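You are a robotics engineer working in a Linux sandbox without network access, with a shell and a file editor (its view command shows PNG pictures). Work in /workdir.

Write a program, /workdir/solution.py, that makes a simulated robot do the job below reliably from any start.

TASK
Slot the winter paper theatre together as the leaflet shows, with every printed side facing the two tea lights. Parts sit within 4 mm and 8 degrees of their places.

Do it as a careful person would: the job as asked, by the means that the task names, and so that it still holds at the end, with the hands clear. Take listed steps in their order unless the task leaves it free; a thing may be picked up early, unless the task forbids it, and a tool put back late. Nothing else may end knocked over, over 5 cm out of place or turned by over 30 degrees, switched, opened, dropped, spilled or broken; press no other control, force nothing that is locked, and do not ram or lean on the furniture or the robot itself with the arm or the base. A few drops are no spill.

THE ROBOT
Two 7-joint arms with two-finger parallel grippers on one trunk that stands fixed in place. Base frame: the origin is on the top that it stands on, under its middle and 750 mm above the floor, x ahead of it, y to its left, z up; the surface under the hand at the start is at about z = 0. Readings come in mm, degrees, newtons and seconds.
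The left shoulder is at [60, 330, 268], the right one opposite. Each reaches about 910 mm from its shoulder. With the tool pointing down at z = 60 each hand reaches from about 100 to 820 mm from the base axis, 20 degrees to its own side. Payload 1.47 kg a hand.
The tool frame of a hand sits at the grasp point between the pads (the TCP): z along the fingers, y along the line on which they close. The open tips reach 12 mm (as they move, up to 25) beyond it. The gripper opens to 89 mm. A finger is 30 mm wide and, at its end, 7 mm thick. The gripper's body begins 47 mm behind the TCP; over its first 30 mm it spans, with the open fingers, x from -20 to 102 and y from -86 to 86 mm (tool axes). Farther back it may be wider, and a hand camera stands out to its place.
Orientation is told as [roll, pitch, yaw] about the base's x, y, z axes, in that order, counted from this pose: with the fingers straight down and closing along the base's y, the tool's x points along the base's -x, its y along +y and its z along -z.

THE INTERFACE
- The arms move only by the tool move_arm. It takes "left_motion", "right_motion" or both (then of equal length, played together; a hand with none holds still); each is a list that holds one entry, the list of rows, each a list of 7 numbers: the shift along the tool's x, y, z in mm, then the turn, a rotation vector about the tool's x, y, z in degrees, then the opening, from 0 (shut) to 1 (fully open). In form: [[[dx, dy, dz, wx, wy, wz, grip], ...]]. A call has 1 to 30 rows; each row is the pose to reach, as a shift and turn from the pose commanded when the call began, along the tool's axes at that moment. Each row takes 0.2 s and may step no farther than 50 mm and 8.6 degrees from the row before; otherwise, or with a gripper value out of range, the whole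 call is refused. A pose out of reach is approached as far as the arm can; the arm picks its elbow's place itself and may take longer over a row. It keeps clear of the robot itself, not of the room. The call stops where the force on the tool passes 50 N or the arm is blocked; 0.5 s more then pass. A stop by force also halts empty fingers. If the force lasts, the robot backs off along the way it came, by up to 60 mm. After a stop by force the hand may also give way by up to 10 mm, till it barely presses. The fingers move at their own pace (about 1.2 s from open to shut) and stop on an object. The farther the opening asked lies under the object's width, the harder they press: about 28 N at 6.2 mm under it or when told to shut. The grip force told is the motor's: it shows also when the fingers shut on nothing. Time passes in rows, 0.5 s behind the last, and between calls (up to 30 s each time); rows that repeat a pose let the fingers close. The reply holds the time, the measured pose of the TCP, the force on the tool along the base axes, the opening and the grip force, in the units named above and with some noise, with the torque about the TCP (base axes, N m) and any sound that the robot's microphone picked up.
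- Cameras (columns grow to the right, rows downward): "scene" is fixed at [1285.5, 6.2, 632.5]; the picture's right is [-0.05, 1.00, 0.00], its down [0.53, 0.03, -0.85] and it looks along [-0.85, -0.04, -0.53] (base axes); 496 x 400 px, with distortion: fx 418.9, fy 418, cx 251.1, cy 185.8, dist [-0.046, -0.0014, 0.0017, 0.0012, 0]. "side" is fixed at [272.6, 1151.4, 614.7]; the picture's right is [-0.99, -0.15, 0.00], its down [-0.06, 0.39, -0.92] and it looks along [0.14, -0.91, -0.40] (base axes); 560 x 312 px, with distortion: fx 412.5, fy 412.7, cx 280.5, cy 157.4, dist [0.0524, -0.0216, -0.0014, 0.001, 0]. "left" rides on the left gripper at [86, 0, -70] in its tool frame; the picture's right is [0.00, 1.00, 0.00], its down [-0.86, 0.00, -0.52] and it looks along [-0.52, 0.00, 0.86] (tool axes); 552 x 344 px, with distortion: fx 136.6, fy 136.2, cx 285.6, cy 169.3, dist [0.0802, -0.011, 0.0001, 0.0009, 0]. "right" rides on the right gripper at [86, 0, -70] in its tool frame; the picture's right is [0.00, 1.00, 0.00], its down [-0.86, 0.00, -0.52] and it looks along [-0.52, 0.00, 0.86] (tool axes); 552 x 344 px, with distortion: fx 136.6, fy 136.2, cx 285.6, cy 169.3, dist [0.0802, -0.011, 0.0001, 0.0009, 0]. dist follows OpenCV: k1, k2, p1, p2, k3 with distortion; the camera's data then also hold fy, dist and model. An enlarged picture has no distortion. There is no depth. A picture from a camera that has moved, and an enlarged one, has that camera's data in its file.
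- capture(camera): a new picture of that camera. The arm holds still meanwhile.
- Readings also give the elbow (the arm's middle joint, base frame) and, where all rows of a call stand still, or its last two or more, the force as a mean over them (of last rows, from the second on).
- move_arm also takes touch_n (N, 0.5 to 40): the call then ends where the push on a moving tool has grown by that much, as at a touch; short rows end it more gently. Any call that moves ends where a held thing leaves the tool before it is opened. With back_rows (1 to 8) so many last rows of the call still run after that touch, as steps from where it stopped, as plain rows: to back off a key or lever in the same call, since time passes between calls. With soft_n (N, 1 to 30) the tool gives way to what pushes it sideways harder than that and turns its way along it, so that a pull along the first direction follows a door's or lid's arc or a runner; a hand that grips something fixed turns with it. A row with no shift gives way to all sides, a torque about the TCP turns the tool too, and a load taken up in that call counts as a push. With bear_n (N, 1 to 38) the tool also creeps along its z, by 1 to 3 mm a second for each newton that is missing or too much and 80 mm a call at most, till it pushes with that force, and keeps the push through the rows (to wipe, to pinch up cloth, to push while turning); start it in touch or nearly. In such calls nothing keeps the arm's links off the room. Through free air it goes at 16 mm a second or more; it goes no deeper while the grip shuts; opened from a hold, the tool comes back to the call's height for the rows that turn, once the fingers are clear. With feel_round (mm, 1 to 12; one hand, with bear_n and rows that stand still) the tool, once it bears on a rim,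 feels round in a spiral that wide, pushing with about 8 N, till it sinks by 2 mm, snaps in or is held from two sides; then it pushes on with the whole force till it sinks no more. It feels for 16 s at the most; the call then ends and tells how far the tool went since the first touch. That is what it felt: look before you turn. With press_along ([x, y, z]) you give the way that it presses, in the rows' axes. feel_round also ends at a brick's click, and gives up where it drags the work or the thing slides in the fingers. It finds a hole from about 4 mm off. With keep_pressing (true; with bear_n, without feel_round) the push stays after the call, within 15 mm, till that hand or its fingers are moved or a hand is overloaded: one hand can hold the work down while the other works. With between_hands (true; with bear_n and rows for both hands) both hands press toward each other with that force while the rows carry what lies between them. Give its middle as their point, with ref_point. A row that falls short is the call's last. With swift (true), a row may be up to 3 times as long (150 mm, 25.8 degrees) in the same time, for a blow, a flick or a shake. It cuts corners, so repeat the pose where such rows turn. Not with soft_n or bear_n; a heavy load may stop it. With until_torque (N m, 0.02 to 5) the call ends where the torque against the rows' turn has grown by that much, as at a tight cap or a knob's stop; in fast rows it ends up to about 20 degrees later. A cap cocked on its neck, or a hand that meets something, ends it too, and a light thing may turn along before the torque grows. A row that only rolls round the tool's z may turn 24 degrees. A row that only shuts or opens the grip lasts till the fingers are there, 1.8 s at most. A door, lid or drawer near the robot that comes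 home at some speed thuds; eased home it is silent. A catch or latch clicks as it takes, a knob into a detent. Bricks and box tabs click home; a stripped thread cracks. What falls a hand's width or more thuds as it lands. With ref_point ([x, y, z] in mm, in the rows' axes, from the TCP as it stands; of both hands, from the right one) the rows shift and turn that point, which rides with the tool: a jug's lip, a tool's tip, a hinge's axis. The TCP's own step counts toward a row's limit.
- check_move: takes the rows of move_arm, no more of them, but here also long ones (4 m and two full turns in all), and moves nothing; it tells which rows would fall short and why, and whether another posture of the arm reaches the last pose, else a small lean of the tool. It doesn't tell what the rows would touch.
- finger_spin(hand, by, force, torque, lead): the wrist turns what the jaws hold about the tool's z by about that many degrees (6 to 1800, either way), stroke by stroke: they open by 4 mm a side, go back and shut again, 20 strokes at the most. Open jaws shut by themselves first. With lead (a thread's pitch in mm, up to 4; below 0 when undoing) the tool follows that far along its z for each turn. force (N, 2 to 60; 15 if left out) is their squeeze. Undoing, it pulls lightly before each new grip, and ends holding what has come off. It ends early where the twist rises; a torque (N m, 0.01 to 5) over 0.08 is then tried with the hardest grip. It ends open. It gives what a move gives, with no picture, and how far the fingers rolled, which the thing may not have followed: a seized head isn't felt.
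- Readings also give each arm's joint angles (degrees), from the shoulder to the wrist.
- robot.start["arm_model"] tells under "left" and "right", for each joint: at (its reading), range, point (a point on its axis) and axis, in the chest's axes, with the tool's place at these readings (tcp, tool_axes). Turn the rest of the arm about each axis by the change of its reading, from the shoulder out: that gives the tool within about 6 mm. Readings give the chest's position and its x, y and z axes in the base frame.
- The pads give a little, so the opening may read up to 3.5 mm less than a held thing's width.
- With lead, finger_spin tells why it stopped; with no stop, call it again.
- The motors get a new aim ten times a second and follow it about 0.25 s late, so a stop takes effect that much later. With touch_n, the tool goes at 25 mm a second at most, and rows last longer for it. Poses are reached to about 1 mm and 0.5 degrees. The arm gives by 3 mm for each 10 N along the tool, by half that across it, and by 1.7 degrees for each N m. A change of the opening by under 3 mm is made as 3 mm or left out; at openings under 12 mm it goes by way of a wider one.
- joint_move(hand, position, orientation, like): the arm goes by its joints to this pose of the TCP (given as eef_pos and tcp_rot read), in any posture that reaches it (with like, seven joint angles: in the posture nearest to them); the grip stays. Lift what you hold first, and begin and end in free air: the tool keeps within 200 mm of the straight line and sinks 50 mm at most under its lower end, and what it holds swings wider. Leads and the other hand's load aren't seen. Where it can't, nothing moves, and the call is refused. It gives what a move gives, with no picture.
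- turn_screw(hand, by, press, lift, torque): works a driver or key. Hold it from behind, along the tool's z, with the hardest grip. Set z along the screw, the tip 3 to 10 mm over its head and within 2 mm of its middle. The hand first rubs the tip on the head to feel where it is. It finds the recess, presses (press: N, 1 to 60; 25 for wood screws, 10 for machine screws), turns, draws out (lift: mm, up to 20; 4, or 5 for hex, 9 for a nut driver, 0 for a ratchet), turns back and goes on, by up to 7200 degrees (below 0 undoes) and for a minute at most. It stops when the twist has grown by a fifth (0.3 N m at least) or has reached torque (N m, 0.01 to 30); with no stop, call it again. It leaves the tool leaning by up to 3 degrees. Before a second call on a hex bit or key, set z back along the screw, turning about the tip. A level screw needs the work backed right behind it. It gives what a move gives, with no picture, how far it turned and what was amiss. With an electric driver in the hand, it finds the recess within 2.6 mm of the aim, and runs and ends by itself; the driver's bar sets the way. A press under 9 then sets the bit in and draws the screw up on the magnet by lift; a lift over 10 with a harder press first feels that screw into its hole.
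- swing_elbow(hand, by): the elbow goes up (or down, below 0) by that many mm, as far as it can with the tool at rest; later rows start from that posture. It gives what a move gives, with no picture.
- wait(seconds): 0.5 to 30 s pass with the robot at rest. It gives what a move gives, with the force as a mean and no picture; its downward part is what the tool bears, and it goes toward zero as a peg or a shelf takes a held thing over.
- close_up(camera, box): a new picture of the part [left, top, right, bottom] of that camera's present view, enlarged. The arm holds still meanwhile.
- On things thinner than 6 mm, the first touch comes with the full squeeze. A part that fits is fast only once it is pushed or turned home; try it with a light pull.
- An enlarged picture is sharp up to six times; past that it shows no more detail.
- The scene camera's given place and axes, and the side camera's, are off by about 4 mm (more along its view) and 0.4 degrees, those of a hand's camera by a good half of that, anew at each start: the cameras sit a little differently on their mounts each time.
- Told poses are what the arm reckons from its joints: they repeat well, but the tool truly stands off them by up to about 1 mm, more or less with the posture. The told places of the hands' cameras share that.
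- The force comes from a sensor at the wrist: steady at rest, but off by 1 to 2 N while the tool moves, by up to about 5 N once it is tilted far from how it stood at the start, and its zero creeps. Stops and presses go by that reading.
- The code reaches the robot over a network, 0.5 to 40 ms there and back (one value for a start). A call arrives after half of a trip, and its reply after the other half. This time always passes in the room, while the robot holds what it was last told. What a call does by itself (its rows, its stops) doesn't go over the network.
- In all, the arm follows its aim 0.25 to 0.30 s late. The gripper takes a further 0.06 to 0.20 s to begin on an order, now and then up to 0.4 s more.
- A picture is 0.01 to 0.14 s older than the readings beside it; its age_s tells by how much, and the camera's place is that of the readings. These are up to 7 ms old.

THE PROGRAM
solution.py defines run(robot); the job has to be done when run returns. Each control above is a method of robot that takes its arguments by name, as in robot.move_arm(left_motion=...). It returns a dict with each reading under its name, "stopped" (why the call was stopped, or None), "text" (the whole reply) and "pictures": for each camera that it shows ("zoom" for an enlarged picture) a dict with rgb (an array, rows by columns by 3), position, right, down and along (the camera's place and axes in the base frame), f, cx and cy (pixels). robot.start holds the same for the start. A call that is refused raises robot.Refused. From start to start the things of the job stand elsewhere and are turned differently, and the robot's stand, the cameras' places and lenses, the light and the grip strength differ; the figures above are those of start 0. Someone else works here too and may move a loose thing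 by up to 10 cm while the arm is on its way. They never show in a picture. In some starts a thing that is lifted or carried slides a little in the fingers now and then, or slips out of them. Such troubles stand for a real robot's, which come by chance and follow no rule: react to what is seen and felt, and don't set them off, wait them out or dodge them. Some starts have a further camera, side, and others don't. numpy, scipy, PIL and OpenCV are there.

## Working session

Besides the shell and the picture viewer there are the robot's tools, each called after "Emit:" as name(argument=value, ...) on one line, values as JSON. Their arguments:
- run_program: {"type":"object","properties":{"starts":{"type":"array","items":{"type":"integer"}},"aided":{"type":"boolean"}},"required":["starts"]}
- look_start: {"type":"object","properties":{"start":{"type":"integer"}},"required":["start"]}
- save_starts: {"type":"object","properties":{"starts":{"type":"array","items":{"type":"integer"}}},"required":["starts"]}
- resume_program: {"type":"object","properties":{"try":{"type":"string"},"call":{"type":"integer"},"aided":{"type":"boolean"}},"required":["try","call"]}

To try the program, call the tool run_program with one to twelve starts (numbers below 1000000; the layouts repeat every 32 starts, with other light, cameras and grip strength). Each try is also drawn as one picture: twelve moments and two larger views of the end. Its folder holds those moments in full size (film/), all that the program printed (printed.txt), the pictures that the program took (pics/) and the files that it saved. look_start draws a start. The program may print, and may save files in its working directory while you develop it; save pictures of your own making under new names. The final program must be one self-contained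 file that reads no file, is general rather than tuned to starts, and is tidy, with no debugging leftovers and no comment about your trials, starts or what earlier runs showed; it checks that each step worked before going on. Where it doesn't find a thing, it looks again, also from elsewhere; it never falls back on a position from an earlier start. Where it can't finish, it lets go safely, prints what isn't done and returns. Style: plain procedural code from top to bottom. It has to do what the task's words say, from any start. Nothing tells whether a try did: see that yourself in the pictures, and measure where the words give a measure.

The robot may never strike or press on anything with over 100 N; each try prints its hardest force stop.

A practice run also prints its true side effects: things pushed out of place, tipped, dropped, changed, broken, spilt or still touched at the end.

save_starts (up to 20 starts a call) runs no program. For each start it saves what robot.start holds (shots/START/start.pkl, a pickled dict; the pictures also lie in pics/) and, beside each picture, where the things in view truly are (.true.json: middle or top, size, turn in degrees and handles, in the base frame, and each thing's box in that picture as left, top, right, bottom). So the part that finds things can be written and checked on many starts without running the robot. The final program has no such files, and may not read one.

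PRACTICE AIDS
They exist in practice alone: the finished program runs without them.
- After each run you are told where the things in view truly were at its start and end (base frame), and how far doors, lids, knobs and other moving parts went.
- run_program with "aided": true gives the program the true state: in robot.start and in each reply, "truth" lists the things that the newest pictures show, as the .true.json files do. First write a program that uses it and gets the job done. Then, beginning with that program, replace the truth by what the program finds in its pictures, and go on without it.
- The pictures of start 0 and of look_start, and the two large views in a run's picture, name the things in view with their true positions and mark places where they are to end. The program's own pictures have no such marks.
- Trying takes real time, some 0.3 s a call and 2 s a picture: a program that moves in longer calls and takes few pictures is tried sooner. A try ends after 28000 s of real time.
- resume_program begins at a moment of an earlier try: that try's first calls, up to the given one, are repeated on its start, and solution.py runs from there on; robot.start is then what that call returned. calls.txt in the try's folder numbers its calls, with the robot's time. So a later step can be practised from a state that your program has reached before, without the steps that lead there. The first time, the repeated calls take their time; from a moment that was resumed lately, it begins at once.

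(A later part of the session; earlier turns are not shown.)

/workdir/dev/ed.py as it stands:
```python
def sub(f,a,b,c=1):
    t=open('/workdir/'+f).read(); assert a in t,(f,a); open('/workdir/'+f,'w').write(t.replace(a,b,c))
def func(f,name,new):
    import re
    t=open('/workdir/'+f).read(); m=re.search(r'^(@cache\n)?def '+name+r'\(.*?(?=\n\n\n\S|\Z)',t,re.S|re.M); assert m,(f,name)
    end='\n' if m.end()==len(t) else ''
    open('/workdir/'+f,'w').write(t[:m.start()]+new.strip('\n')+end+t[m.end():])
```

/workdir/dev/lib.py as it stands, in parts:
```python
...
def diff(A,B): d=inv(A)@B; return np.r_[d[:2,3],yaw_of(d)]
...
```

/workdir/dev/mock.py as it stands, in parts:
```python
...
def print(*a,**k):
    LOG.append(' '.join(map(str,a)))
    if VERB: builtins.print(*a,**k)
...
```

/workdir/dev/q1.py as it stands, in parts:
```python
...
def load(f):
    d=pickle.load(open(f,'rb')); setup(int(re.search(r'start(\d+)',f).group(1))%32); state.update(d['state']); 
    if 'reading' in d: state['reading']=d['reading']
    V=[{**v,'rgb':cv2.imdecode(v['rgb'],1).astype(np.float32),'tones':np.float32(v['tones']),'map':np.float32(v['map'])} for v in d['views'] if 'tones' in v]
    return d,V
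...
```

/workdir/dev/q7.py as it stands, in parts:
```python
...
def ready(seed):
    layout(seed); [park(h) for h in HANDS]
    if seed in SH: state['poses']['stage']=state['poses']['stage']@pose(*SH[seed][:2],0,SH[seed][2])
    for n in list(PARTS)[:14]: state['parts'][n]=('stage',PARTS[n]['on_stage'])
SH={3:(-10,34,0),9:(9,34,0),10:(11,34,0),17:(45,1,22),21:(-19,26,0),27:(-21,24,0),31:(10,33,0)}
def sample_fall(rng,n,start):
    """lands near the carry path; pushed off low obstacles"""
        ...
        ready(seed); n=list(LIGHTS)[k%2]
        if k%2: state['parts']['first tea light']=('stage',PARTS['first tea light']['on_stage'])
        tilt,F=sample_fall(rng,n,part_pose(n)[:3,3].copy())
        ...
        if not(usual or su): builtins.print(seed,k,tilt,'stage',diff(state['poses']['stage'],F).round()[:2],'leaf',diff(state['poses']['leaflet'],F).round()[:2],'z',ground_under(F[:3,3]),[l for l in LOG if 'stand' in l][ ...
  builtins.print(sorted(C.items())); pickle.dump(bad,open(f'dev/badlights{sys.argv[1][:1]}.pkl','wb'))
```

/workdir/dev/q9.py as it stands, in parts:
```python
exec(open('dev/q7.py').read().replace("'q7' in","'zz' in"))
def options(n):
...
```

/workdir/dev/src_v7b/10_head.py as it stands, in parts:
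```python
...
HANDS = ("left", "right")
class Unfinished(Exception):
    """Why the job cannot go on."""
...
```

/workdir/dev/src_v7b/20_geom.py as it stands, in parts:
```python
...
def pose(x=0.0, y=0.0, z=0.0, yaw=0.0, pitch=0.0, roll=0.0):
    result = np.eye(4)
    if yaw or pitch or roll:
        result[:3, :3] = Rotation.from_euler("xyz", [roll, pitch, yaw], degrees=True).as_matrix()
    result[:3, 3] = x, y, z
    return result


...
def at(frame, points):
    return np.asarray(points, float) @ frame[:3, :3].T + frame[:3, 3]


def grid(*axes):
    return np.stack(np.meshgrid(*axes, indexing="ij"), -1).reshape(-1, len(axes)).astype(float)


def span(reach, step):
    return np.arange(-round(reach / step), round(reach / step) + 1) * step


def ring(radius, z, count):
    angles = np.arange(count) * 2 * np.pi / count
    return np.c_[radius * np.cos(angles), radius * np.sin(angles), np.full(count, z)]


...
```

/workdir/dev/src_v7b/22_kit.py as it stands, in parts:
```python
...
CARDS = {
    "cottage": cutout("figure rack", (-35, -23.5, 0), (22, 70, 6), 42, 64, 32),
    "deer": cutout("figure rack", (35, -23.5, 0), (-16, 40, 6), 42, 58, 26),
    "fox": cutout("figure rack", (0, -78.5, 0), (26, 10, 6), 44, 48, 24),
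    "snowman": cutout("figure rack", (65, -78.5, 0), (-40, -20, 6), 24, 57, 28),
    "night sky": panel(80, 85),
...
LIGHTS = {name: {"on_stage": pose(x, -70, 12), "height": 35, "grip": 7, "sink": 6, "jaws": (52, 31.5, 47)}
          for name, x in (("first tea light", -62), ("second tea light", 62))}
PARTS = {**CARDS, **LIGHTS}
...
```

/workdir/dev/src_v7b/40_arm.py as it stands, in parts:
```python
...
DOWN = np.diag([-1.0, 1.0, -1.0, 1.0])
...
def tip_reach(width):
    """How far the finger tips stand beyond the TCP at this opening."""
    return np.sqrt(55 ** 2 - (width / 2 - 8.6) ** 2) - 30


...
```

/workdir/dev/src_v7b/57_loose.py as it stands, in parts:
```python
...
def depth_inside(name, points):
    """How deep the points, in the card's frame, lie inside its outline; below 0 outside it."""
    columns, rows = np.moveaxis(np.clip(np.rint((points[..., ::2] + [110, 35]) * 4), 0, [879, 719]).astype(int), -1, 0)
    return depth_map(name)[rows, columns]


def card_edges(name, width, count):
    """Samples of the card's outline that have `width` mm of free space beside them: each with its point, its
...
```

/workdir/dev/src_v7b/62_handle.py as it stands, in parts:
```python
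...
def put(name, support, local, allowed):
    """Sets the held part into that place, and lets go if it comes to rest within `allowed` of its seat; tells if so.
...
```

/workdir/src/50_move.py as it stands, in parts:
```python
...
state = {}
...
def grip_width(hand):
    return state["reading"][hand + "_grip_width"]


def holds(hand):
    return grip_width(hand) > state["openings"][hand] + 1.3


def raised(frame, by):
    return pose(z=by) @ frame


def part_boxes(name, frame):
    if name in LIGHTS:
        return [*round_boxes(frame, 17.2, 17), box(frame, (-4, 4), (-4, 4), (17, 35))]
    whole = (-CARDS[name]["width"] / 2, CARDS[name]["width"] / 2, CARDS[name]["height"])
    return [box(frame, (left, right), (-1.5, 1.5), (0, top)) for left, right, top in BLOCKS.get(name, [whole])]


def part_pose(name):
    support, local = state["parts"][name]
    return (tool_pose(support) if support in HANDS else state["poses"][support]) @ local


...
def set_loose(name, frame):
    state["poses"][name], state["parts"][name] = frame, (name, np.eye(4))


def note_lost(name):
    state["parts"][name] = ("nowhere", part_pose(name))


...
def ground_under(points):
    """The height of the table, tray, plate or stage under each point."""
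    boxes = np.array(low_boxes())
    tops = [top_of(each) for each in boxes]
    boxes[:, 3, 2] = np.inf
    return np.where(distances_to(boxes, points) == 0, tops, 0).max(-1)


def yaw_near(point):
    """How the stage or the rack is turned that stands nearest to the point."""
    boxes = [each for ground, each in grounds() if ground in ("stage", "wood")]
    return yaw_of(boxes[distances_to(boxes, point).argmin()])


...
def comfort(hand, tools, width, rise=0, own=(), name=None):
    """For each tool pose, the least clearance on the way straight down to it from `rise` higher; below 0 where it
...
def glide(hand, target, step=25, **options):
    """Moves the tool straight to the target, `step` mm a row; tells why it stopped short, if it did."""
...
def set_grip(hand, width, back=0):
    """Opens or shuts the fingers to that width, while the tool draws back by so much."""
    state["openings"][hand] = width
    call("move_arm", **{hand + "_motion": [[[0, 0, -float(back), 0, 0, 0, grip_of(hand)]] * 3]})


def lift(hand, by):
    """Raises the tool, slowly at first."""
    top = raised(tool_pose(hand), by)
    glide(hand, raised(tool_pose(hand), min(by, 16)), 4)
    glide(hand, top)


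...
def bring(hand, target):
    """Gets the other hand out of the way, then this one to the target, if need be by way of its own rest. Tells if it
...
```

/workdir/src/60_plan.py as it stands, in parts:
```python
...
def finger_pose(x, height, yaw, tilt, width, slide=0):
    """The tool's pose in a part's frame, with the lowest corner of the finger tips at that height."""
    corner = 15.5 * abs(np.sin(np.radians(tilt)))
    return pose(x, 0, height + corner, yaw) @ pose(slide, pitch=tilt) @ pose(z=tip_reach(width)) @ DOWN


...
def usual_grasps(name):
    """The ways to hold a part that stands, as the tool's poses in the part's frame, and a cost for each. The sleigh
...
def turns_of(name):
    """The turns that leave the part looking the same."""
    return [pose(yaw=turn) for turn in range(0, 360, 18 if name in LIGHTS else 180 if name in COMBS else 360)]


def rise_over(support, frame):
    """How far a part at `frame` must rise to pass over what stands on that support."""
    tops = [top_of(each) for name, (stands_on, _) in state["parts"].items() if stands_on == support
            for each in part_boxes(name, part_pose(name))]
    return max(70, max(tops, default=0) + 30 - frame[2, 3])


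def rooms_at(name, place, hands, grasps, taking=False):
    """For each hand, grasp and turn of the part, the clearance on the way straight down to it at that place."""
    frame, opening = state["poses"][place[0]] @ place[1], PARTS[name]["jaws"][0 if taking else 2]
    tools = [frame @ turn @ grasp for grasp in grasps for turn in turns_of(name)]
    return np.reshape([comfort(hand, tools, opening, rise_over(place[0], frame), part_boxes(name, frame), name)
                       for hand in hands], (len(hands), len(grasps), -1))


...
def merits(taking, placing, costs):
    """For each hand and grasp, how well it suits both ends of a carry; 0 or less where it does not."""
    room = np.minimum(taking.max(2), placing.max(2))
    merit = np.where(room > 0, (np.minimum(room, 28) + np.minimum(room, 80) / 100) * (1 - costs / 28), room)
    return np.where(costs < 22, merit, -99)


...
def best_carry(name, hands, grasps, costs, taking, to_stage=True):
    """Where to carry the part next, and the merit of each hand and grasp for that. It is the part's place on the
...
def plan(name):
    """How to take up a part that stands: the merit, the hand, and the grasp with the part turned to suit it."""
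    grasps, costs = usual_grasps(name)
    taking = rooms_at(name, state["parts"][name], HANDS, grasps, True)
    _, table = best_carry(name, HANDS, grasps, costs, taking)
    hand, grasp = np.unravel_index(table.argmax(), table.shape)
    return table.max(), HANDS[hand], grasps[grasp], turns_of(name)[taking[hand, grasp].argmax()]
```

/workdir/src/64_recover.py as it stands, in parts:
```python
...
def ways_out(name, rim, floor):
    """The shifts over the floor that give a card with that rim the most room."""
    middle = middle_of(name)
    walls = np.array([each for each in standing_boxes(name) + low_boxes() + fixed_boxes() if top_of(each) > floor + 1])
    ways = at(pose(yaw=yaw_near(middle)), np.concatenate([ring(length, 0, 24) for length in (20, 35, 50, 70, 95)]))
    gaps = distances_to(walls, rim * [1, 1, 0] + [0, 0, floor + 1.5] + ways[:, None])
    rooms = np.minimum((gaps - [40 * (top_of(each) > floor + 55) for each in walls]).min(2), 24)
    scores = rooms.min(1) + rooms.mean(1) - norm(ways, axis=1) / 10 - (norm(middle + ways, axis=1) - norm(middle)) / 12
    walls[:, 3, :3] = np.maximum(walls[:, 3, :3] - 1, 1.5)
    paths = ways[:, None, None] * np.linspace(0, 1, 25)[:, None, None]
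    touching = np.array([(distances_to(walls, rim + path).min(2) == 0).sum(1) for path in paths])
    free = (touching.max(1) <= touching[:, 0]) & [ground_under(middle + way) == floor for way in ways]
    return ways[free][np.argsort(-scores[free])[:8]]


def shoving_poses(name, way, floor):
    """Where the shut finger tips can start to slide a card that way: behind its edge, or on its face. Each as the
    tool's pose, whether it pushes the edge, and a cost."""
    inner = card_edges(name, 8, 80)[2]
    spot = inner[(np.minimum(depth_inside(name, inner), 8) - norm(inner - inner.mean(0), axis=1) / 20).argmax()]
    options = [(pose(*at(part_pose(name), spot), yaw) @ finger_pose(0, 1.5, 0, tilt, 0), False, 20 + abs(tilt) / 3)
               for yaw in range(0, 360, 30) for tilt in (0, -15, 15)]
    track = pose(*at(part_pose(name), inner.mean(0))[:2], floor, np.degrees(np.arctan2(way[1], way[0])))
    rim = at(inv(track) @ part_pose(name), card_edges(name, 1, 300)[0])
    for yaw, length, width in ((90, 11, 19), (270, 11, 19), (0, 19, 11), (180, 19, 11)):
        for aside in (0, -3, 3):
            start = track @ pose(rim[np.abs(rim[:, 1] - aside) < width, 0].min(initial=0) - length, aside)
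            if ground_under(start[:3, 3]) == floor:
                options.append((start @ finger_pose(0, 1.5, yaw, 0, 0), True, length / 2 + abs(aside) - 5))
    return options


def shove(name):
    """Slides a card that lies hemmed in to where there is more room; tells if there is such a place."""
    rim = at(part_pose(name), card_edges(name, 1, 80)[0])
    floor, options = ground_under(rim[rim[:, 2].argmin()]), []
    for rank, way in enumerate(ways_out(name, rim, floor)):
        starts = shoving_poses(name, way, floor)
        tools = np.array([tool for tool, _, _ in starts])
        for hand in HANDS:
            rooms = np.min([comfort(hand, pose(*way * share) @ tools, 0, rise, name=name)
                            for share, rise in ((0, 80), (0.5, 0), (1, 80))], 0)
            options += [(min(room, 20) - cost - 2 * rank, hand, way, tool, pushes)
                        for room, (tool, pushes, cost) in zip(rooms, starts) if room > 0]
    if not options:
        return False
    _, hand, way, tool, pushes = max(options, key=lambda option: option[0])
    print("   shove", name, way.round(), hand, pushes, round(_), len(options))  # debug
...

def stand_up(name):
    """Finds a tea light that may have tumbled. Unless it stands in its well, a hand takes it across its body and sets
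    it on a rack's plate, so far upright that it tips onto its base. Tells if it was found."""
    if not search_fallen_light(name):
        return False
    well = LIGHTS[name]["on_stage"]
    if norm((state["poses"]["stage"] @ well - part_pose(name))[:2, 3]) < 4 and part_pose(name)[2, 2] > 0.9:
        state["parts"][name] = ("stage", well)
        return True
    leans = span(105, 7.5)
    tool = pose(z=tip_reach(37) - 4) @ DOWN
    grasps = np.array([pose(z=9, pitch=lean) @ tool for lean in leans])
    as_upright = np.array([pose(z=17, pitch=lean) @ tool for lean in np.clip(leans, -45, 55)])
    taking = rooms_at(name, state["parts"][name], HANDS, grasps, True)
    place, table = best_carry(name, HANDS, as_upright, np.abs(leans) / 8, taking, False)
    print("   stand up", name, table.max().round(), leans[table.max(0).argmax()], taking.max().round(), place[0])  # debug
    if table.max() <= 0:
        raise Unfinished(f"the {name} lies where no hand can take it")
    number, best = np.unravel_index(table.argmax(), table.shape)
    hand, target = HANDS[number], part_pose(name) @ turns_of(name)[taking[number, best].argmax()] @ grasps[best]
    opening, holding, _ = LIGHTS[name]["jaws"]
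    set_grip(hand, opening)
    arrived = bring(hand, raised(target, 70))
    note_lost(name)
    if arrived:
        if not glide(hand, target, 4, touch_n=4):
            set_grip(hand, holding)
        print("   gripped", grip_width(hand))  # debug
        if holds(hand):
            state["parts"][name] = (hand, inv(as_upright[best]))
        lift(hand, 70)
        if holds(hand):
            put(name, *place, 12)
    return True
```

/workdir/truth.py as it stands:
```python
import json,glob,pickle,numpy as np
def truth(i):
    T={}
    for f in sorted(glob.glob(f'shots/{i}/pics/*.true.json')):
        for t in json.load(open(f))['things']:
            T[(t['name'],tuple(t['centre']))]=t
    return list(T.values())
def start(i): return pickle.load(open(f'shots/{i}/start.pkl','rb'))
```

```bash
cd /workdir && cat > dev/q10.py <<'EOF'
"""fallen light MC with the real stand_up (kinematic).  q10.py a:b"""
exec(open('dev/q7.py').read().replace("'q7' in","'zz' in"))
def options(n):
    F=part_pose(n); leans=span(105,7.5); tool=pose(z=tip_reach(37)-4)@DOWN; best=[]
    for slides in ([0],[-7,7]):
        G=np.array([pose(z=9,pitch=l)@pose(s)@tool for l in leans for s in slides]); T=np.array([F@t@g for g in G for t in turns_of(n)]); T=T[T[:,2,2]<-.5]
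        best.append(max(comfort(h,T,52,rise_over(n,F),part_boxes(n,F),n).max() for h in HANDS))
        if best[0]>0: return best*2
    best.append(max(comfort(h,T,44,rise_over(n,F),part_boxes(n,F),n).max() for h in HANDS))
    return best
if 'q10' in sys.argv[0]:
  C=collections.Counter(); bad=[]
  for seed in range(*map(int,sys.argv[1].split(':'))):
    rng=np.random.default_rng(seed); ready(seed); P0=dict(state['parts']); Q0=dict(state['poses'])
    for k in range(8):
        state['parts']=dict(P0); state['poses']=dict(Q0); n=list(LIGHTS)[k%2]
        if k%2: state['parts']['first tea light']=('stage',PARTS['first tea light']['on_stage'])
        tilt,F=sample_fall(rng,n,part_pose(n)[:3,3].copy())
        if F is None: continue
        if tilt==0: F=pose(*F[:3,3],yaw_near(F[:3,3]))
        set_loose(n,F); usual=tilt==0 and rooms_at(n,state['parts'][n],HANDS,usual_grasps(n)[0],True).max()>0; r=options(n) if not usual else [1]*3
        C[int(tilt),int(usual),int(r[0]>0),int(r[1]>0),int(r[2]>0)]+=1
        if not(usual or r[0]>0): builtins.print(seed,k,tilt,'stage',diff(state['poses']['stage'],F).round()[:2],'leaf',diff(state['poses']['leaflet'],F).round()[:2],'z',ground_under(F[:3,3]),np.round(r),flush=True); bad.append((seed,k,F))
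  builtins.print(sorted(C.items())); pickle.dump(bad,open(f'dev/badlights{sys.argv[1][:1]}.pkl','wb'))
EOF
cat dev/lib.py | head -30
(python dev/q10.py 0:16 > /tmp/q0.txt 2>&1 &) ; timeout 550 python dev/q10.py 16:32 > /tmp/q1.txt 2>&1; sleep 15; cat /tmp/q0.txt /tmp/q1.txt
```

```text
import glob,re,sys,pickle,time
sys.path.insert(0,'/workdir')
exec(''.join(open(f).read() for f in sorted(glob.glob('/workdir/src/*.py'))))
from truth import truth,start
np.set_printoptions(precision=2,suppress=True,linewidth=200)
def tru(i):
    L=truth(i); T={t['name']:t for t in L}; fr=lambda n:pose(*T[n]['centre'][:2],0,T[n]['yaw'])
    return {'stage':fr('theatre stage'),'figure rack':fr('card cottage')@pose(35,23.5),'panel rack':fr('forest panel')@pose(0,-40),'lights':[np.array(t['centre'])-[0,0,17.5] for t in L if 'light' in t['name']]}
def diff(A,B): d=inv(A)@B; return np.r_[d[:2,3],yaw_of(d)]
def wr(n,im): cv2.imwrite('/workdir/v/'+n,np.clip(im,0,255).astype(np.uint8)[...,::-1])
def mont(ims,cols):
    h=max(i.shape[0] for i in ims); w=max(i.shape[1] for i in ims); rows=(len(ims)+cols-1)//cols
    M=np.zeros((rows*h,cols*w,3),np.uint8)
    for k,i in enumerate(ims): r,c=divmod(k,cols); M[r*h:r*h+i.shape[0],c*w:c*w+i.shape[1]]=np.clip(i,0,255)
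    return M
def dots(im,view,P,col,r=1):
    for u,v in zip(*project(view,P)):
        if abs(u)<3000 and abs(v)<3000: cv2.circle(im,(int(round(u*8)),int(round(v*8))),int(r*8),col,-1,cv2.LINE_AA,3)
def loadv(f,apply=True):
    d=pickle.load(open(f,'rb')); v=d['view']
    if v['rgb'].ndim<3: v['rgb']=cv2.imdecode(v['rgb'],1)
    v['rgb']=v['rgb'].astype(np.float32)
    if apply:
        if state.get('_run')!=f.rsplit('/',1)[0]:
            g=sorted(glob.glob(f.rsplit('/',1)[0]+'/state_*.pkl'))
            if g: state.update(pickle.load(open(g[0],'rb')),_run=f.rsplit('/',1)[0])
        state.update(d['state'],reading=d['reading'])
    return d,v
def draw(*a,**k): pass
keep=tell=own=leans=show=draw
Traceback (most recent call last):
  File "/workdir/dev/q10.py", line 22, in <module>
    C[int(tilt),int(usual),int(r[0]>0),int(r[1]>0),int(r[2]>0)]+=1
                                                       ~^^^
IndexError: list index out of range
Traceback (most recent call last):
  File "/workdir/dev/q10.py", line 22, in <module>
    C[int(tilt),int(usual),int(r[0]>0),int(r[1]>0),int(r[2]>0)]+=1
                                                       ~^^^
IndexError: list index out of range
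```

```bash
cd /workdir && sed -i 's/return best\*2/return best*3/' dev/q10.py
(python dev/q10.py 0:16 > /tmp/q0.txt 2>&1 &) ; timeout 550 python dev/q10.py 16:32 > /tmp/q1.txt 2>&1; sleep 15; cat /tmp/q0.txt /tmp/q1.txt
```

```text
0 1 92 stage [-44. 136.] leaf [ 120. -246.] z 0.0 [-6. -5.  2.]
0 5 135 stage [-76. 367.] leaf [ 348. -299.] z 5.0 [-5. -6. -6.]
0 6 135 stage [-131.   26.] leaf [  50. -125.] z 0.0 [-6. -5.  1.]
3 1 0 stage [-45. 126.] leaf [  27. -335.] z 0.0 [-6. -5. -5.]
5 0 135 stage [-100. -125.] leaf [ 156. -184.] z 0.0 [-9. 87. 87.]
5 2 135 stage [-64. -74.] leaf [  95. -196.] z 18.0 [-8. -5. -5.]
6 4 92 stage [-76. -68.] leaf [  80. -151.] z 18.0 [-5. -5. -5.]
7 0 92 stage [-37. -59.] leaf [ -13. -140.] z 18.0 [-5. -5. -5.]
8 5 0 stage [ 38. -59.] leaf [ -67. -177.] z 18.0 [-6. -5. -5.]
9 0 135 stage [100. 245.] leaf [192. -28.] z 0.0 [-12.  -5.  -5.]
10 3 135 stage [ 34. -63.] leaf [ -28. -127.] z 18.0 [-16. -15. -13.]
10 4 92 stage [-87. -73.] leaf [  93. -115.] z 18.0 [-6. -5. -5.]
11 2 92 stage [-54. -61.] leaf [   3. -114.] z 17.999999999999996 [-6. -5. -5.]
12 3 0 stage [118. -84.] leaf [ 86. -22.] z 0.0 [-2. -5. -5.]
13 0 135 stage [-51. -68.] leaf [-109. -157.] z 17.999999999999996 [-8. -7. -7.]
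13 2 0 stage [-125.   77.] leaf [ 17. -55.] z 0.0 [-5. -5. -5.]
17 4 135 stage [-77. -66.] leaf [-124.  -66.] z 18.0 [-5. -5. -5.]
18 4 135 stage [-122.  -37.] leaf [ -88. -322.] z 0.0 [-8. -6. -6.]
19 4 135 stage [-70. -87.] leaf [  25. -291.] z 18.0 [-73. -54. -54.]
20 2 92 stage [ 60. -77.] leaf [  63. -223.] z 18.0 [-0.  0. 14.]
21 1 0 stage [ 45. -69.] leaf [  30. -126.] z 18.0 [-6. -5. -5.]
22 1 135 stage [  2. 424.] leaf [ 424. -242.] z 5.0 [-8. 24. 24.]
22 2 135 stage [ 41. 191.] leaf [ 188. -228.] z 0.0 [-7. -6. -6.]
23 0 92 stage [-59. -53.] leaf [  -2. -117.] z 18.0 [-5. -5. -5.]
23 7 92 stage [-43. 113.] leaf [  63. -270.] z 0.0 [-7. -5. 14.]
24 3 135 stage [ 48. 150.] leaf [  58. -265.] z 0.0 [-8. -6. -6.]
24 6 92 stage [-66. -70.] leaf [-103.  -75.] z 18.0 [-5. -6. -6.]
24 7 92 stage [ 33. -58.] leaf [-129. -172.] z 18.0 [-7. -5. -5.]
26 4 92 stage [-127.  -40.] leaf [-43. -24.] z 0.0 [-6. -5. -5.]
27 2 135 stage [-120.  -65.] leaf [ 123. -170.] z 0.0 [-7. -6. -6.]
28 0 135 stage [-76. -58.] leaf [-63. -92.] z 18.0 [-6. -5. -5.]
28 2 135 stage [-43. -89.] leaf [ -94. -123.] z 18.0 [-5. -6. -6.]
30 6 135 stage [ -43. -122.] leaf [  33. -258.] z 0.0 [-5. -6. -6.]
[((0, 0, 0, 0, 0), 1), ((0, 0, 1, 1, 1), 1), ((0, 1, 1, 1, 1), 50), ((92, 0, 0, 0, 0), 4), ((92, 0, 0, 0, 1), 1), ((92, 0, 0, 1, 1), 1), ((92, 0, 1, 1, 1), 45), ((135, 0, 0, 0, 0), 9), ((135, 0, 0, 1, 1), 1), ((135, 0, 1, 1, 1), 15)]
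```

```bash
cd /workdir && tail -1 /tmp/q0.txt; cat > /tmp/e2.py <<'EOF'
import sys; sys.path.insert(0,'dev')
from ed import sub, func
func('src/64_recover.py','shoving_poses','''
def rim_of(name, count):
    """Points along the edges of a part where it lies."""
    if name in LIGHTS:
        return at(part_pose(name), np.r_[ring(18.5, 0, count // 2), ring(18.5, 18, count // 2)])
    return at(part_pose(name), card_edges(name, 1, count)[0])


def shoving_poses(name, way, floor):
    """Where the shut finger tips can start to slide a part that way: behind its edge, or on a card's face. Each as the
    tool's pose, whether it pushes the edge, and a cost."""
    options, rim = [], rim_of(name, 300)
    if name in CARDS:
        inner = card_edges(name, 8, 80)[2]
        spot = inner[(np.minimum(depth_inside(name, inner), 8) - norm(inner - inner.mean(0), axis=1) / 20).argmax()]
        options = [(pose(*at(part_pose(name), spot), yaw) @ finger_pose(0, 1.5, 0, tilt, 0), False, 20 + abs(tilt) / 3)
                   for yaw in range(0, 360, 30) for tilt in (0, -15, 15)]
    track = pose(*rim.mean(0)[:2], floor, np.degrees(np.arctan2(way[1], way[0])))
    rim = at(inv(track), rim)
    thick = 16 if name in LIGHTS else 11
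    for yaw, length, width in ((90, thick, 19), (270, thick, 19), (0, 19, thick), (180, 19, thick)):
        for aside in (0, -3, 3):
            start = track @ pose(rim[np.abs(rim[:, 1] - aside) < width, 0].min(initial=0) - length, aside)
            if ground_under(start[:3, 3]) == floor:
                options.append((start @ finger_pose(0, 1.5, yaw, 0, 0), True, length / 2 + abs(aside) - 5))
    return options
''')
sub('src/64_recover.py','''    """Slides a card that lies hemmed in to where there is more room; tells if there is such a place."""
    rim = at(part_pose(name), card_edges(name, 1, 80)[0])''','''    """Slides a part that lies hemmed in to where there is more room; tells if there is such a place."""
    rim = rim_of(name, 80)''')
sub('src/64_recover.py','give a card with that rim','give a part with that rim')
sub('src/64_recover.py','''        starts = shoving_poses(name, way, floor)
        tools = np.array([tool for tool, _, _ in starts])
        for hand in HANDS:''','''        starts = shoving_poses(name, way, floor)
        tools = np.array([tool for tool, _, _ in starts])
        for hand in HANDS if starts else ():''')
func('src/64_recover.py','stand_up','''
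def stand_up(name):
    """Finds a tea light that may have tumbled. Unless it stands in its well, a hand takes it across its body and sets
    it on a rack's plate, so far upright that it tips onto its base. Tells if it was found."""
    if not search_fallen_light(name):
        return False
    well, upright = LIGHTS[name]["on_stage"], part_pose(name)[2, 2] > 0.9
    if upright and norm((state["poses"]["stage"] @ well - part_pose(name))[:2, 3]) < 4:
        state["parts"][name] = ("stage", well)
        return True
    leans, slides = grid(span(105, 7.5), (0, -6, 6)).T
    tools = [pose(slide, z=tip_reach(37) - 4) @ DOWN for slide in slides]
    grasps = np.array([pose(z=9, pitch=lean) @ tool for lean, tool in zip(leans, tools)])
    as_upright = np.array([pose(z=17, pitch=lean) @ tool for lean, tool in zip(np.clip(leans, -45, 55), tools)])
    taking, costs = rooms_at(name, state["parts"][name], HANDS, grasps, True), np.abs(leans) / 8 + np.abs(slides)
    kept = np.argsort(-merits(taking, taking, costs).max(0))[:12]
    place, table = best_carry(name, HANDS, as_upright[kept], costs[kept], taking[:, kept], False)
    print("   stand up", name, table.max().round(), leans[kept[table.max(0).argmax()]], slides[kept[table.max(0).argmax()]], taking.max().round(), place[0])  # debug
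    if table.max() <= 0:
        if upright and plan(name)[0] > -3 or shove(name):
            return True
        raise Unfinished(f"the {name} lies where no hand can take it")
    number, best = table.max(1).argmax(), kept[table.max(0).argmax()]
    hand, target = HANDS[number], part_pose(name) @ turns_of(name)[taking[number, best].argmax()] @ grasps[best]
    opening, holding, _ = LIGHTS[name]["jaws"]
    set_grip(hand, opening)
    arrived = bring(hand, raised(target, 70))
    note_lost(name)
    if arrived:
        if not glide(hand, target, 4, touch_n=4):
            set_grip(hand, holding)
        print("   gripped", grip_width(hand))  # debug
        if holds(hand):
            state["parts"][name] = (hand, inv(as_upright[best]))
        lift(hand, 70)
        if holds(hand):
            put(name, *place, 12)
    return True
''')
EOF
python /tmp/e2.py && cat > dev/q11.py <<'EOF'
"""replay bad light cases through stand_up (kinematic)."""
exec(open('dev/q7.py').read().replace("'q7' in","'zz' in"))
for seed,k,F in pickle.load(open(sys.argv[1],'rb')):
    ready(seed); n=list(LIGHTS)[k%2]; t=time.time()
    if k%2: state['parts']['first tea light']=('stage',PARTS['first tea light']['on_stage'])
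    def search_fallen_light(name): set_loose(name,F); return True
    LOG.clear()
    try: stand_up(n); su='ok'
    except Unfinished: su='NO'
    builtins.print(seed,k,round(np.degrees(np.arccos(F[2,2]))),diff(state['poses']['stage'],F).round()[:2],round(float(ground_under(F[:3,3]))),su,[l.strip().replace(n,'') for l in LOG if 'stand up' in l or 'shove ' in l],round(time.time()-t),flush=True)
EOF
(python dev/q11.py dev/badlights0.pkl > /tmp/q0.txt 2>&1 &) ; timeout 550 python dev/q11.py dev/badlights1.pkl > /tmp/q1.txt 2>&1; sleep 15; cat /tmp/q0.txt /tmp/q1.txt
```

```text
[((0, 0, 0, 0, 0), 5), ((0, 0, 1, 1, 1), 1), ((0, 1, 1, 1, 1), 48), ((92, 0, 0, 0, 0), 7), ((92, 0, 0, 0, 1), 1), ((92, 0, 1, 1, 1), 36), ((135, 0, 0, 0, 0), 7), ((135, 0, 0, 0, 1), 1), ((135, 0, 0, 1, 1), 1), ((135, 0, 1, 1, 1), 21)]
0 1 92 [-44. 136.] 0 NO ['stand up  -107.0 -75.0 6.0 -5.0 stage'] 13
0 5 135 [-76. 367.] 5 NO ['stand up  -105.0 -105.0 6.0 -4.0 stage'] 11
0 6 135 [-131.   26.] 0 NO ['stand up  -105.0 52.5 6.0 -5.0 stage'] 10
3 1 0 [-45. 126.] 0 NO ['stand up  -104.0 -90.0 6.0 -5.0 stage'] 13
5 0 135 [-100. -125.] 0 ok ['stand up  4.0 105.0 6.0 85.0 figure rack'] 27
5 2 135 [-64. -74.] 18 NO ['stand up  -104.0 -90.0 6.0 -5.0 stage'] 10
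6 4 92 [-76. -68.] 18 NO ['stand up  -104.0 -82.5 6.0 -5.0 stage'] 12
7 0 92 [-37. -59.] 18 NO ['stand up  -104.0 -75.0 6.0 -5.0 stage'] 11
8 5 0 [ 38. -59.] 18 NO ['stand up  -104.0 -52.5 6.0 -5.0 stage'] 15
9 0 135 [100. 245.] 0 ok ['stand up  -104.0 -67.5 6.0 -5.0 stage', 'shove  [ 0. 95.  0.] left True -2 26'] 11
10 3 135 [ 34. -63.] 18 NO ['stand up  -104.0 -22.5 6.0 -5.0 stage'] 12
10 4 92 [-87. -73.] 18 NO ['stand up  -105.0 -7.5 -6.0 -5.0 stage'] 13
11 2 92 [-54. -61.] 18 NO ['stand up  -105.0 -90.0 6.0 -5.0 stage'] 13
12 3 0 [118. -84.] 0 ok ['stand up  1.0 7.5 -6.0 3.0 figure rack'] 36
13 0 135 [-51. -68.] 18 NO ['stand up  -106.0 -82.5 6.0 -6.0 stage'] 9
13 2 0 [-125.   77.] 0 NO ['stand up  -105.0 45.0 6.0 -5.0 stage'] 17
17 4 135 [-77. -66.] 18 NO ['stand up  -104.0 67.5 -6.0 -5.0 stage'] 8
18 4 135 [-122.  -37.] 0 NO ['stand up  -104.0 -52.5 6.0 -5.0 stage'] 9
19 4 135 [-70. -87.] 18 NO ['stand up  -104.0 82.5 -6.0 -5.0 stage'] 7
20 2 92 [ 60. -77.] 18 ok ['stand up  0.0 -52.5 -6.0 0.0 figure rack'] 28
21 1 0 [ 45. -69.] 18 NO ['stand up  -104.0 75.0 -6.0 -5.0 stage'] 16
22 1 135 [  2. 424.] 5 ok ['stand up  2.0 -82.5 -6.0 24.0 figure rack'] 32
22 2 135 [ 41. 191.] 0 NO ['stand up  -104.0 -60.0 0.0 -5.0 stage'] 8
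23 0 92 [-59. -53.] 18 NO ['stand up  -104.0 -75.0 6.0 -5.0 stage'] 11
23 7 92 [-43. 113.] 0 NO ['stand up  -104.0 -22.5 6.0 -5.0 stage'] 9
24 3 135 [ 48. 150.] 0 ok ['stand up  -104.0 -67.5 6.0 -5.0 stage', 'shove  [ 90. -29.   0.] right True 3 8'] 12
24 6 92 [-66. -70.] 18 NO ['stand up  -105.0 90.0 -6.0 -5.0 stage'] 12
24 7 92 [ 33. -58.] 18 NO ['stand up  -104.0 -60.0 -6.0 -5.0 stage'] 10
26 4 92 [-127.  -40.] 0 NO ['stand up  -104.0 -105.0 0.0 -5.0 stage'] 14
27 2 135 [-120.  -65.] 0 NO ['stand up  -105.0 -90.0 -6.0 -5.0 stage'] 10
28 0 135 [-76. -58.] 18 NO ['stand up  -104.0 67.5 -6.0 -5.0 stage'] 11
28 2 135 [-43. -89.] 18 NO ['stand up  -104.0 -82.5 6.0 -5.0 stage'] 13
30 6 135 [ -43. -122.] 0 ok ['stand up  -104.0 67.5 -6.0 -5.0 stage', 'shove  [-71.  64.   0.] right True 4 2'] 8
```

```bash
cd /workdir && cat > /tmp/e3.py <<'EOF'
import sys; sys.path.insert(0,'dev')
from ed import sub, func
sub('src/64_recover.py','''    thick = 16 if name in LIGHTS else 11
    for yaw, length, width in ((90, thick, 19), (270, thick, 19), (0, 19, thick), (180, 19, thick)):
        for aside in (0, -3, 3):
            start = track @ pose(rim[np.abs(rim[:, 1] - aside) < width, 0].min(initial=0) - length, aside)
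            if ground_under(start[:3, 3]) == floor:
                options.append((start @ finger_pose(0, 1.5, yaw, 0, 0), True, length / 2 + abs(aside) - 5))
''','''    thick, tilts = (16, (0, -22, 22)) if name in LIGHTS else (11, [0])
    for yaw, length, width in ((90, thick, 19), (270, thick, 19), (0, 19, thick), (180, 19, thick)):
        for aside in (0, -3, 3):
            start = track @ pose(rim[np.abs(rim[:, 1] - aside) < width, 0].min(initial=0) - length, aside)
            options += [(start @ finger_pose(0, 1.5, yaw, tilt, 0), True, length / 2 + abs(aside) + abs(tilt) / 8 - 5)
                        for tilt in tilts if ground_under(start[:3, 3]) == floor and (yaw % 180 or not tilt)]
''')
EOF
python /tmp/e3.py; sed -i 's/^    ready(seed); n=list/    if F[2,3]>17 and norm(diff(layout(seed) and state["poses"]["stage"],F)[:2])<125 and ground_under(F[:3,3])>17: continue\n    ready(seed); n=list/' dev/q11.py
(python dev/q11.py dev/badlights0.pkl > /tmp/q0.txt 2>&1 &) ; timeout 550 python dev/q11.py dev/badlights1.pkl > /tmp/q1.txt 2>&1; sleep 35; cat /tmp/q0.txt /tmp/q1.txt
```

```text
0 1 92 [-44. 136.] 0 ok ['stand up  -107.0 -75.0 6.0 -5.0 stage', 'shove  [74. 60.  0.] right True 2 3'] 19
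0 5 135 [-76. 367.] 5 ok ['stand up  -105.0 -105.0 6.0 -4.0 stage', 'shove  [20. -0.  0.] left True 0 16'] 15
0 6 135 [-131.   26.] 0 NO ['stand up  -105.0 52.5 6.0 -5.0 stage'] 15
3 1 0 [-45. 126.] 0 NO ['stand up  -104.0 -90.0 6.0 -5.0 stage'] 20
5 0 135 [-100. -125.] 0 ok ['stand up  4.0 105.0 6.0 85.0 figure rack'] 27
9 0 135 [100. 245.] 0 ok ['stand up  -104.0 -67.5 6.0 -5.0 stage', 'shove  [-25.  92.   0.] left True -1 77'] 12
12 3 0 [118. -84.] 0 ok ['stand up  1.0 7.5 -6.0 3.0 figure rack'] 34
13 5 92 [ 47. -68.] 18 NO ['stand up  -104.0 -22.5 6.0 -5.0 stage'] 13
13 6 92 [-121.   73.] 0 NO ['stand up  -104.0 -82.5 6.0 -4.0 stage'] 20
14 0 135 [-73. -85.] 18 NO ['stand up  -104.0 97.5 -6.0 -5.0 stage'] 13
14 5 135 [  63. -139.] 0 ok ['stand up  -104.0 -90.0 6.0 -5.0 stage', 'shove  [26. 23.  0.] left True -3 32'] 15
15 5 92 [ 67. -49.] 18 NO ['stand up  -105.0 -75.0 -6.0 -5.0 stage'] 19
18 4 135 [-122.  -37.] 0 NO ['stand up  -104.0 -52.5 6.0 -5.0 stage'] 13
22 1 135 [  2. 424.] 5 ok ['stand up  2.0 -82.5 -6.0 24.0 figure rack'] 39
22 2 135 [ 41. 191.] 0 NO ['stand up  -104.0 -60.0 0.0 -5.0 stage'] 12
23 7 92 [-43. 113.] 0 NO ['stand up  -104.0 -22.5 6.0 -5.0 stage'] 12
24 3 135 [ 48. 150.] 0 ok ['stand up  -104.0 -67.5 6.0 -5.0 stage', 'shove  [ 90. -29.   0.] left True 14 52'] 13
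26 4 92 [-127.  -40.] 0 NO ['stand up  -104.0 -105.0 0.0 -5.0 stage'] 15
27 2 135 [-120.  -65.] 0 ok ['stand up  -105.0 -90.0 -6.0 -5.0 stage', 'shove  [-19.   4.   0.] left True 14 9'] 12
30 6 135 [ -43. -122.] 0 ok ['stand up  -104.0 67.5 -6.0 -5.0 stage', 'shove  [-71.  64.   0.] right True 4 4'] 8
```

```bash
cd /workdir && pkill -f q11.py; (python dev/mock.py 0:16 > /tmp/m0.txt 2>&1 &) ; timeout 570 python dev/mock.py 16:32 > /tmp/m1.txt 2>&1; sleep 5; cat /tmp/m0.txt /tmp/m1.txt | cut -c1-190; awk 'length>120 && !/# debug$/ {print FILENAME": "FNR}' src/*.py
```

```text
0 ok | low [] shift [3, -2, 0] over [178, 152, 142] ref 0 short [] [] 22 s
1 ok | low [] shift [0, 4, 0] over [155, 151, 168] ref 0 short [] [] 31 s
2 ok | low [] shift [-6, -2, 0] over [0, 0, 0] ref 0 short [] [] 20 s
3 ok | low [(4, 'sleigh')] shift [-10, 34, 0] over [0, 0, 176] ref 0 short [] [] 152 s
4 ok | low [] shift [11, 0, 0] over [0, 0, 0] ref 0 short [] [] 17 s
5 ok | low [] shift [7, 2, 0] over [0, 0, 0] ref 0 short [] [] 20 s
6 ok | low [] shift [1, -1, 0] over [105, 0, 153] ref 0 short [] [] 20 s
7 ok | low [] shift [3, 3, 0] over [34, 0, 109] ref 0 short [] [] 21 s
8 ok | low [] shift [-4, 4, 0] over [169, 154, 154] ref 0 short [] [] 21 s
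9 ok | low [] shift [9, -2, 0] over [34, 166, 0] ref 0 short [] [] 44 s
10 ok | low [] shift [11, 34, 0] over [249, 133, 127] ref 0 short [] [] 142 s
11 ok | low [] shift [-9, 0, 0] over [183, 163, 0] ref 0 short [] [] 20 s
12 ok | low [] shift [-6, 4, 0] over [0, 0, 0] ref 0 short [] [] 17 s
13 ok | low [] shift [9, 3, 0] over [113, 154, 0] ref 0 short [] [] 14 s
16 ok | low [] shift [2, -1, 0] over [0, 0, 0] ref 0 short [] [] 40 s
17 ok | low [] shift [8, 33, 0] over [112, 151, 151] ref 0 short [] [] 83 s
18 ok | low [] shift [-2, 2, 0] over [0, 0, 0] ref 0 short [] [] 19 s
19 ok | low [] shift [-2, 3, 0] over [0, 0, 0] ref 0 short [] [] 17 s
20 ok | low [] shift [-5, 0, 0] over [0, 0, 0] ref 0 short [] [] 19 s
21 ok | low [] shift [-19, 26, 0] over [0, 0, 0] ref 0 short [] [] 94 s
22 ok | low [] shift [-3, -2, 0] over [146, 185, 163] ref 0 short [] [] 36 s
23 ok | low [] shift [5, 1, 0] over [160, 179, 184] ref 0 short [] [] 22 s
24 ok | low [] shift [-4, -1, 0] over [173, 148, 66] ref 0 short [] [] 20 s
25 ok | low [] shift [-8, -4, 0] over [0, 0, 0] ref 0 short [] [] 17 s
26 ok | low [] shift [0, -2, 0] over [151, 157, 166] ref 0 short [] [] 37 s
27 ok | low [] shift [-21, 24, 0] over [0, 0, 34] ref 0 short [] [] 103 s
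28 ok | low [(5, 'icicles')] shift [8, 3, 0] over [159, 178, 0] ref 0 short [('left', -3), ('left', -3)] [] 20 s
29 ok | low [(5, 'second tea light')] shift [-11, 0, 0] over [0, 0, 0] ref 0 short [] [] 26 s
30 ok | low [] shift [-6, -1, 0] over [0, 0, 0] ref 0 short [] [] 15 s
```

```bash
cd /workdir && grep -n -E "==|measure stage|shift|places|recognise|swayed|bore|lowered" runs/049_start145/log.txt | head -90 | cut -c1-150
```

```text
6:  17    recognise panel rack [ 9. -9. -0.] 0.47
8:  23    recognise figure rack [  1. -12.   0.] 0.75
10:  29    recognise stage [  0. -14. 180.] 0.92
11:  29    measure stage [ 0.02 -0.05  0.19 -0.03] z 0.19 0.87 260 850
12:  35    measure stage [-3.03  1.59  1.09 -0.02] z 1.28 0.96 220 796
13:  38    measure stage [2.59 1.99 0.87 0.02] z 2.15 0.88 260 850
14:  41    measure stage [ 2.55 -2.37 -0.72 -0.11] z 1.43 0.93 260 850
15:  44    measure stage [-1.41 -2.88  0.39  0.03] z 1.82 0.96 260 850
16:  47    measure stage [-3.39  0.6  -0.55  0.07] z 1.27 0.92 223 781
17:  50    measure stage [ 0.04  0.21 -0.12 -0.  ] z 1.15 0.94 269 707
19:  56    measure stage [ 0.78 -0.65  0.21  0.14] z 0.21 0.9 249 838
20:  59    measure stage [-0.73 -0.59 -0.1  -0.04] z 0.11 0.89 250 840
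21:  62    measure stage [-0.42  1.03  0.07  0.03] z 0.18 0.71 246 836
22:  65    measure stage [ 0.24  0.65  0.07 -0.07] z 0.25 0.73 260 850
23:  68    measure stage [ 0.88 -0.57 -0.17 -0.04] z 0.08 0.81 260 850
24:  71    measure stage [-0.52  0.13 -0.06  0.05] z 0.02 0.56 227 761
45:  83    places [(np.float64(1.26), -25.0, 25.0, 11.0), (np.float64(1.24), 36.0, -0.0, 22.0), (np.float64(1.22), -0.0, 36.0, 0.0), (np.float64(1.2),
46:  83    shift stage right [ 81. -70.  38.   0.   0.  90.] 46.0 [-25.  25.   0.   0.  -0.  11.]
47:  90    measure stage [ 0.15  0.49 -0.13  0.  ] z -0.14 0.75 292 682
48:  92    measure stage [-0.01 -0.17  0.08 -0.06] z -0.06 0.64 217 453
50: 103    recognise stage [ -4.   0. 180.] 0.93
51: 103    measure stage [ 0.08 -0.07 -0.06  0.07] z -0.06 0.8 260 850
52: 103 == cottage call 103 t 209.9
67: 156    measure stage [ 0.02  0.65  0.37 -0.01] z 0.31 0.78 219 736
68: 158    measure stage [ 0.04 -0.19  0.16  0.03] z 0.47 0.8 206 659
70: 162    bore -0.5
71: 162    lowered [ 0.4 -0.2  0.5  0.3  0.  -0.1] short -0.5 [-1.7, -0.1, 4.5]
74: 168    measure stage [-0.39  0.09 -0.32  0.13] z 0.16 0.85 208 692
75: 169 == deer call 169 t 319.3
82: 184    measure stage [ 0.54  0.12 -0.04 -0.11] z 0.11 0.83 236 788
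83: 186    measure stage [ 0.02 -0.34 -0.    0.01] z 0.11 0.87 226 675
85: 190    bore -0.2
86: 190    lowered [ 0.1 -0.5  0.2 -0.   0.   0.3] short -0.2 [-1.9, -0.3, 4.9]
89: 196    measure stage [-0.66  0.53 -0.05  0.14] z 0.06 0.87 234 766
90: 197 == fox call 197 t 361.1
97: 212    measure stage [-0.47  0.05  0.32 -0.07] z 0.37 0.85 230 665
98: 214    measure stage [ 0.07  0.16 -0.26 -0.02] z 0.12 0.86 192 513
100: 218    bore 0.4
101: 218    lowered [-0.2 -0.4 -0.4 -0.2  0.   0.2] short 0.4 [-0.5, -0.1, 3.3]
104: 224    measure stage [-0.94  0.14  0.01  0.09] z 0.12 0.82 226 620
105: 225 == snowman call 225 t 402.1
112: 243    measure stage [ 0.27  0.2  -0.36  0.22] z -0.23 0.92 236 701
113: 245    measure stage [-0.11  0.49 -0.16 -0.09] z -0.4 0.83 146 554
115: 248    lowered [-0.1  0.3 -1.2 -0.2  0.1 -0.2] short 1.2 [-0.6, 0.6, 1.3]
118: 254    measure stage [-0.73 -0.63  0.33  0.06] z -0.07 0.91 240 689
119: 255 == night sky call 255 t 446.4
134: 306    measure stage [-0.12 -0.17  0.4  -0.23] z 0.33 0.82 253 619
135: 308    measure stage [-0.   -0.32 -0.26 -0.02] z 0.07 0.83 228 569
137: 311    lowered [ 0.3  0.7 -0.8  0.1 -0.   0.1] short 0.8 [0.1, 0.4, 0.3]
140: 318    measure stage [-0.11  0.13  0.34 -0.13] z 0.41 0.8 255 598
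141: 319 == hill call 319 t 565.5
148: 335    measure stage [-0.02 -0.16 -0.11  0.02] z 0.31 0.88 190 505
149: 337    measure stage [ 0.45  0.12 -0.42  0.09] z -0.11 0.76 174 455
151: 340    lowered [ 0.3 -0.1 -0.6 -0.1  0.1 -0.1] short 0.6 [0.3, 0.0, 1.0]
154: 347    measure stage [-0.53 -0.11  0.41 -0.06] z 0.3 0.51 251 550
155: 348 == forest call 348 t 613.9
162: 364    measure stage [ 0.34 -0.   -0.37 -0.05] z -0.06 0.86 185 410
163: 366    measure stage [-0.07 -0.11 -0.17  0.13] z -0.24 0.86 164 370
165: 369    lowered [-0.2 -0.4 -0.2  0.   0.1  0. ] short 0.2 [0.5, -0.2, 1.0]
168: 376    measure stage [-0.7   0.05  0.41 -0.06] z 0.17 0.85 191 411
169: 377 == icicles call 377 t 664.1
176: 393    measure stage [ 0.5   0.21 -0.23 -0.  ] z -0.06 0.86 177 300
177: 395    measure stage [ 0.17 -0.1  -0.08  0.01] z -0.14 0.89 157 275
179: 399    bore 0.6
180: 399    lowered [ 0.1 -0.5 -0.6  0.   0.  -0. ] short 0.6 [-0.6, -0.2, 4.2]
183: 406    measure stage [-0.69 -0.11  0.37 -0.06] z 0.23 0.87 183 301
184: 407 == curtain call 407 t 717.9
191: 423    measure stage [ 0.35  0.04 -0.29  0.06] z -0.05 0.89 166 187
192: 425    measure stage [ 0.3   0.07  0.04 -0.03] z -0.01 0.94 146 162
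194: 428    lowered [ 0.4 -0.6 -0.1  0.1  0.  -0.2] short 0.1 [-0.1, 0.1, 0.5]
197: 435    measure stage [-0.5  -0.17 -0.12  0.01] z -0.13 0.87 174 190
198: 436 == first comb call 436 t 767.6
205: 454    measure stage [-0.25 -0.26  0.1  -0.01] z -0.04 0.93 132 132
206: 456    measure stage [ 0.06 -0.26 -0.04 -0.04] z -0.08 0.93 127 127
208: 460    bore 2.3
209: 461    lowered [ 0.2  0.1 -2.4  0.1  0.   0.1] short 2.4 [0.3, -0.4, 3.0]
212: 467    measure stage [-0.03  0.22 -0.02  0.06] z -0.11 0.89 132 132
213: 468 == second comb call 468 t 815.7
220: 483    measure stage [0.19 0.57 0.07 0.02] z -0.04 0.93 141 141
221: 485    measure stage [ 0.34  0.11  0.06 -0.01] z 0.02 0.95 129 129
223: 488    lowered [ 0.7  0.7 -0.4 -0.2  0.  -0. ] short 0.4 [-0.1, 0.1, 0.4]
226: 494    measure stage [-0.39 -0.03  0.   -0.06] z 0.02 0.95 132 132
227: 495 == moon crest call 495 t 850.0
234: 516    measure stage [-0.28 -0.53  0.07 -0.01] z 0.09 0.96 143 143
235: 518    measure stage [-0.02  0.32 -0.05  0.01] z 0.04 0.94 129 129
237: 521    lowered [-0.4  0.3 -0.   0.4 -0.1 -0.1] short 0.0 [0.0, -0.1, 1.1]
240: 527    measure stage [ 0.03 -0.04 -0.15  0.03] z -0.11 0.9 147 147
241: 528 == star crest call 528 t 895.8
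248: 546    measure stage [0.37 0.04 0.01 0.06] z -0.1 0.86 168 184
249: 548    measure stage [-0.14  0.38  0.   -0.02] z -0.1 0.9 152 168
```

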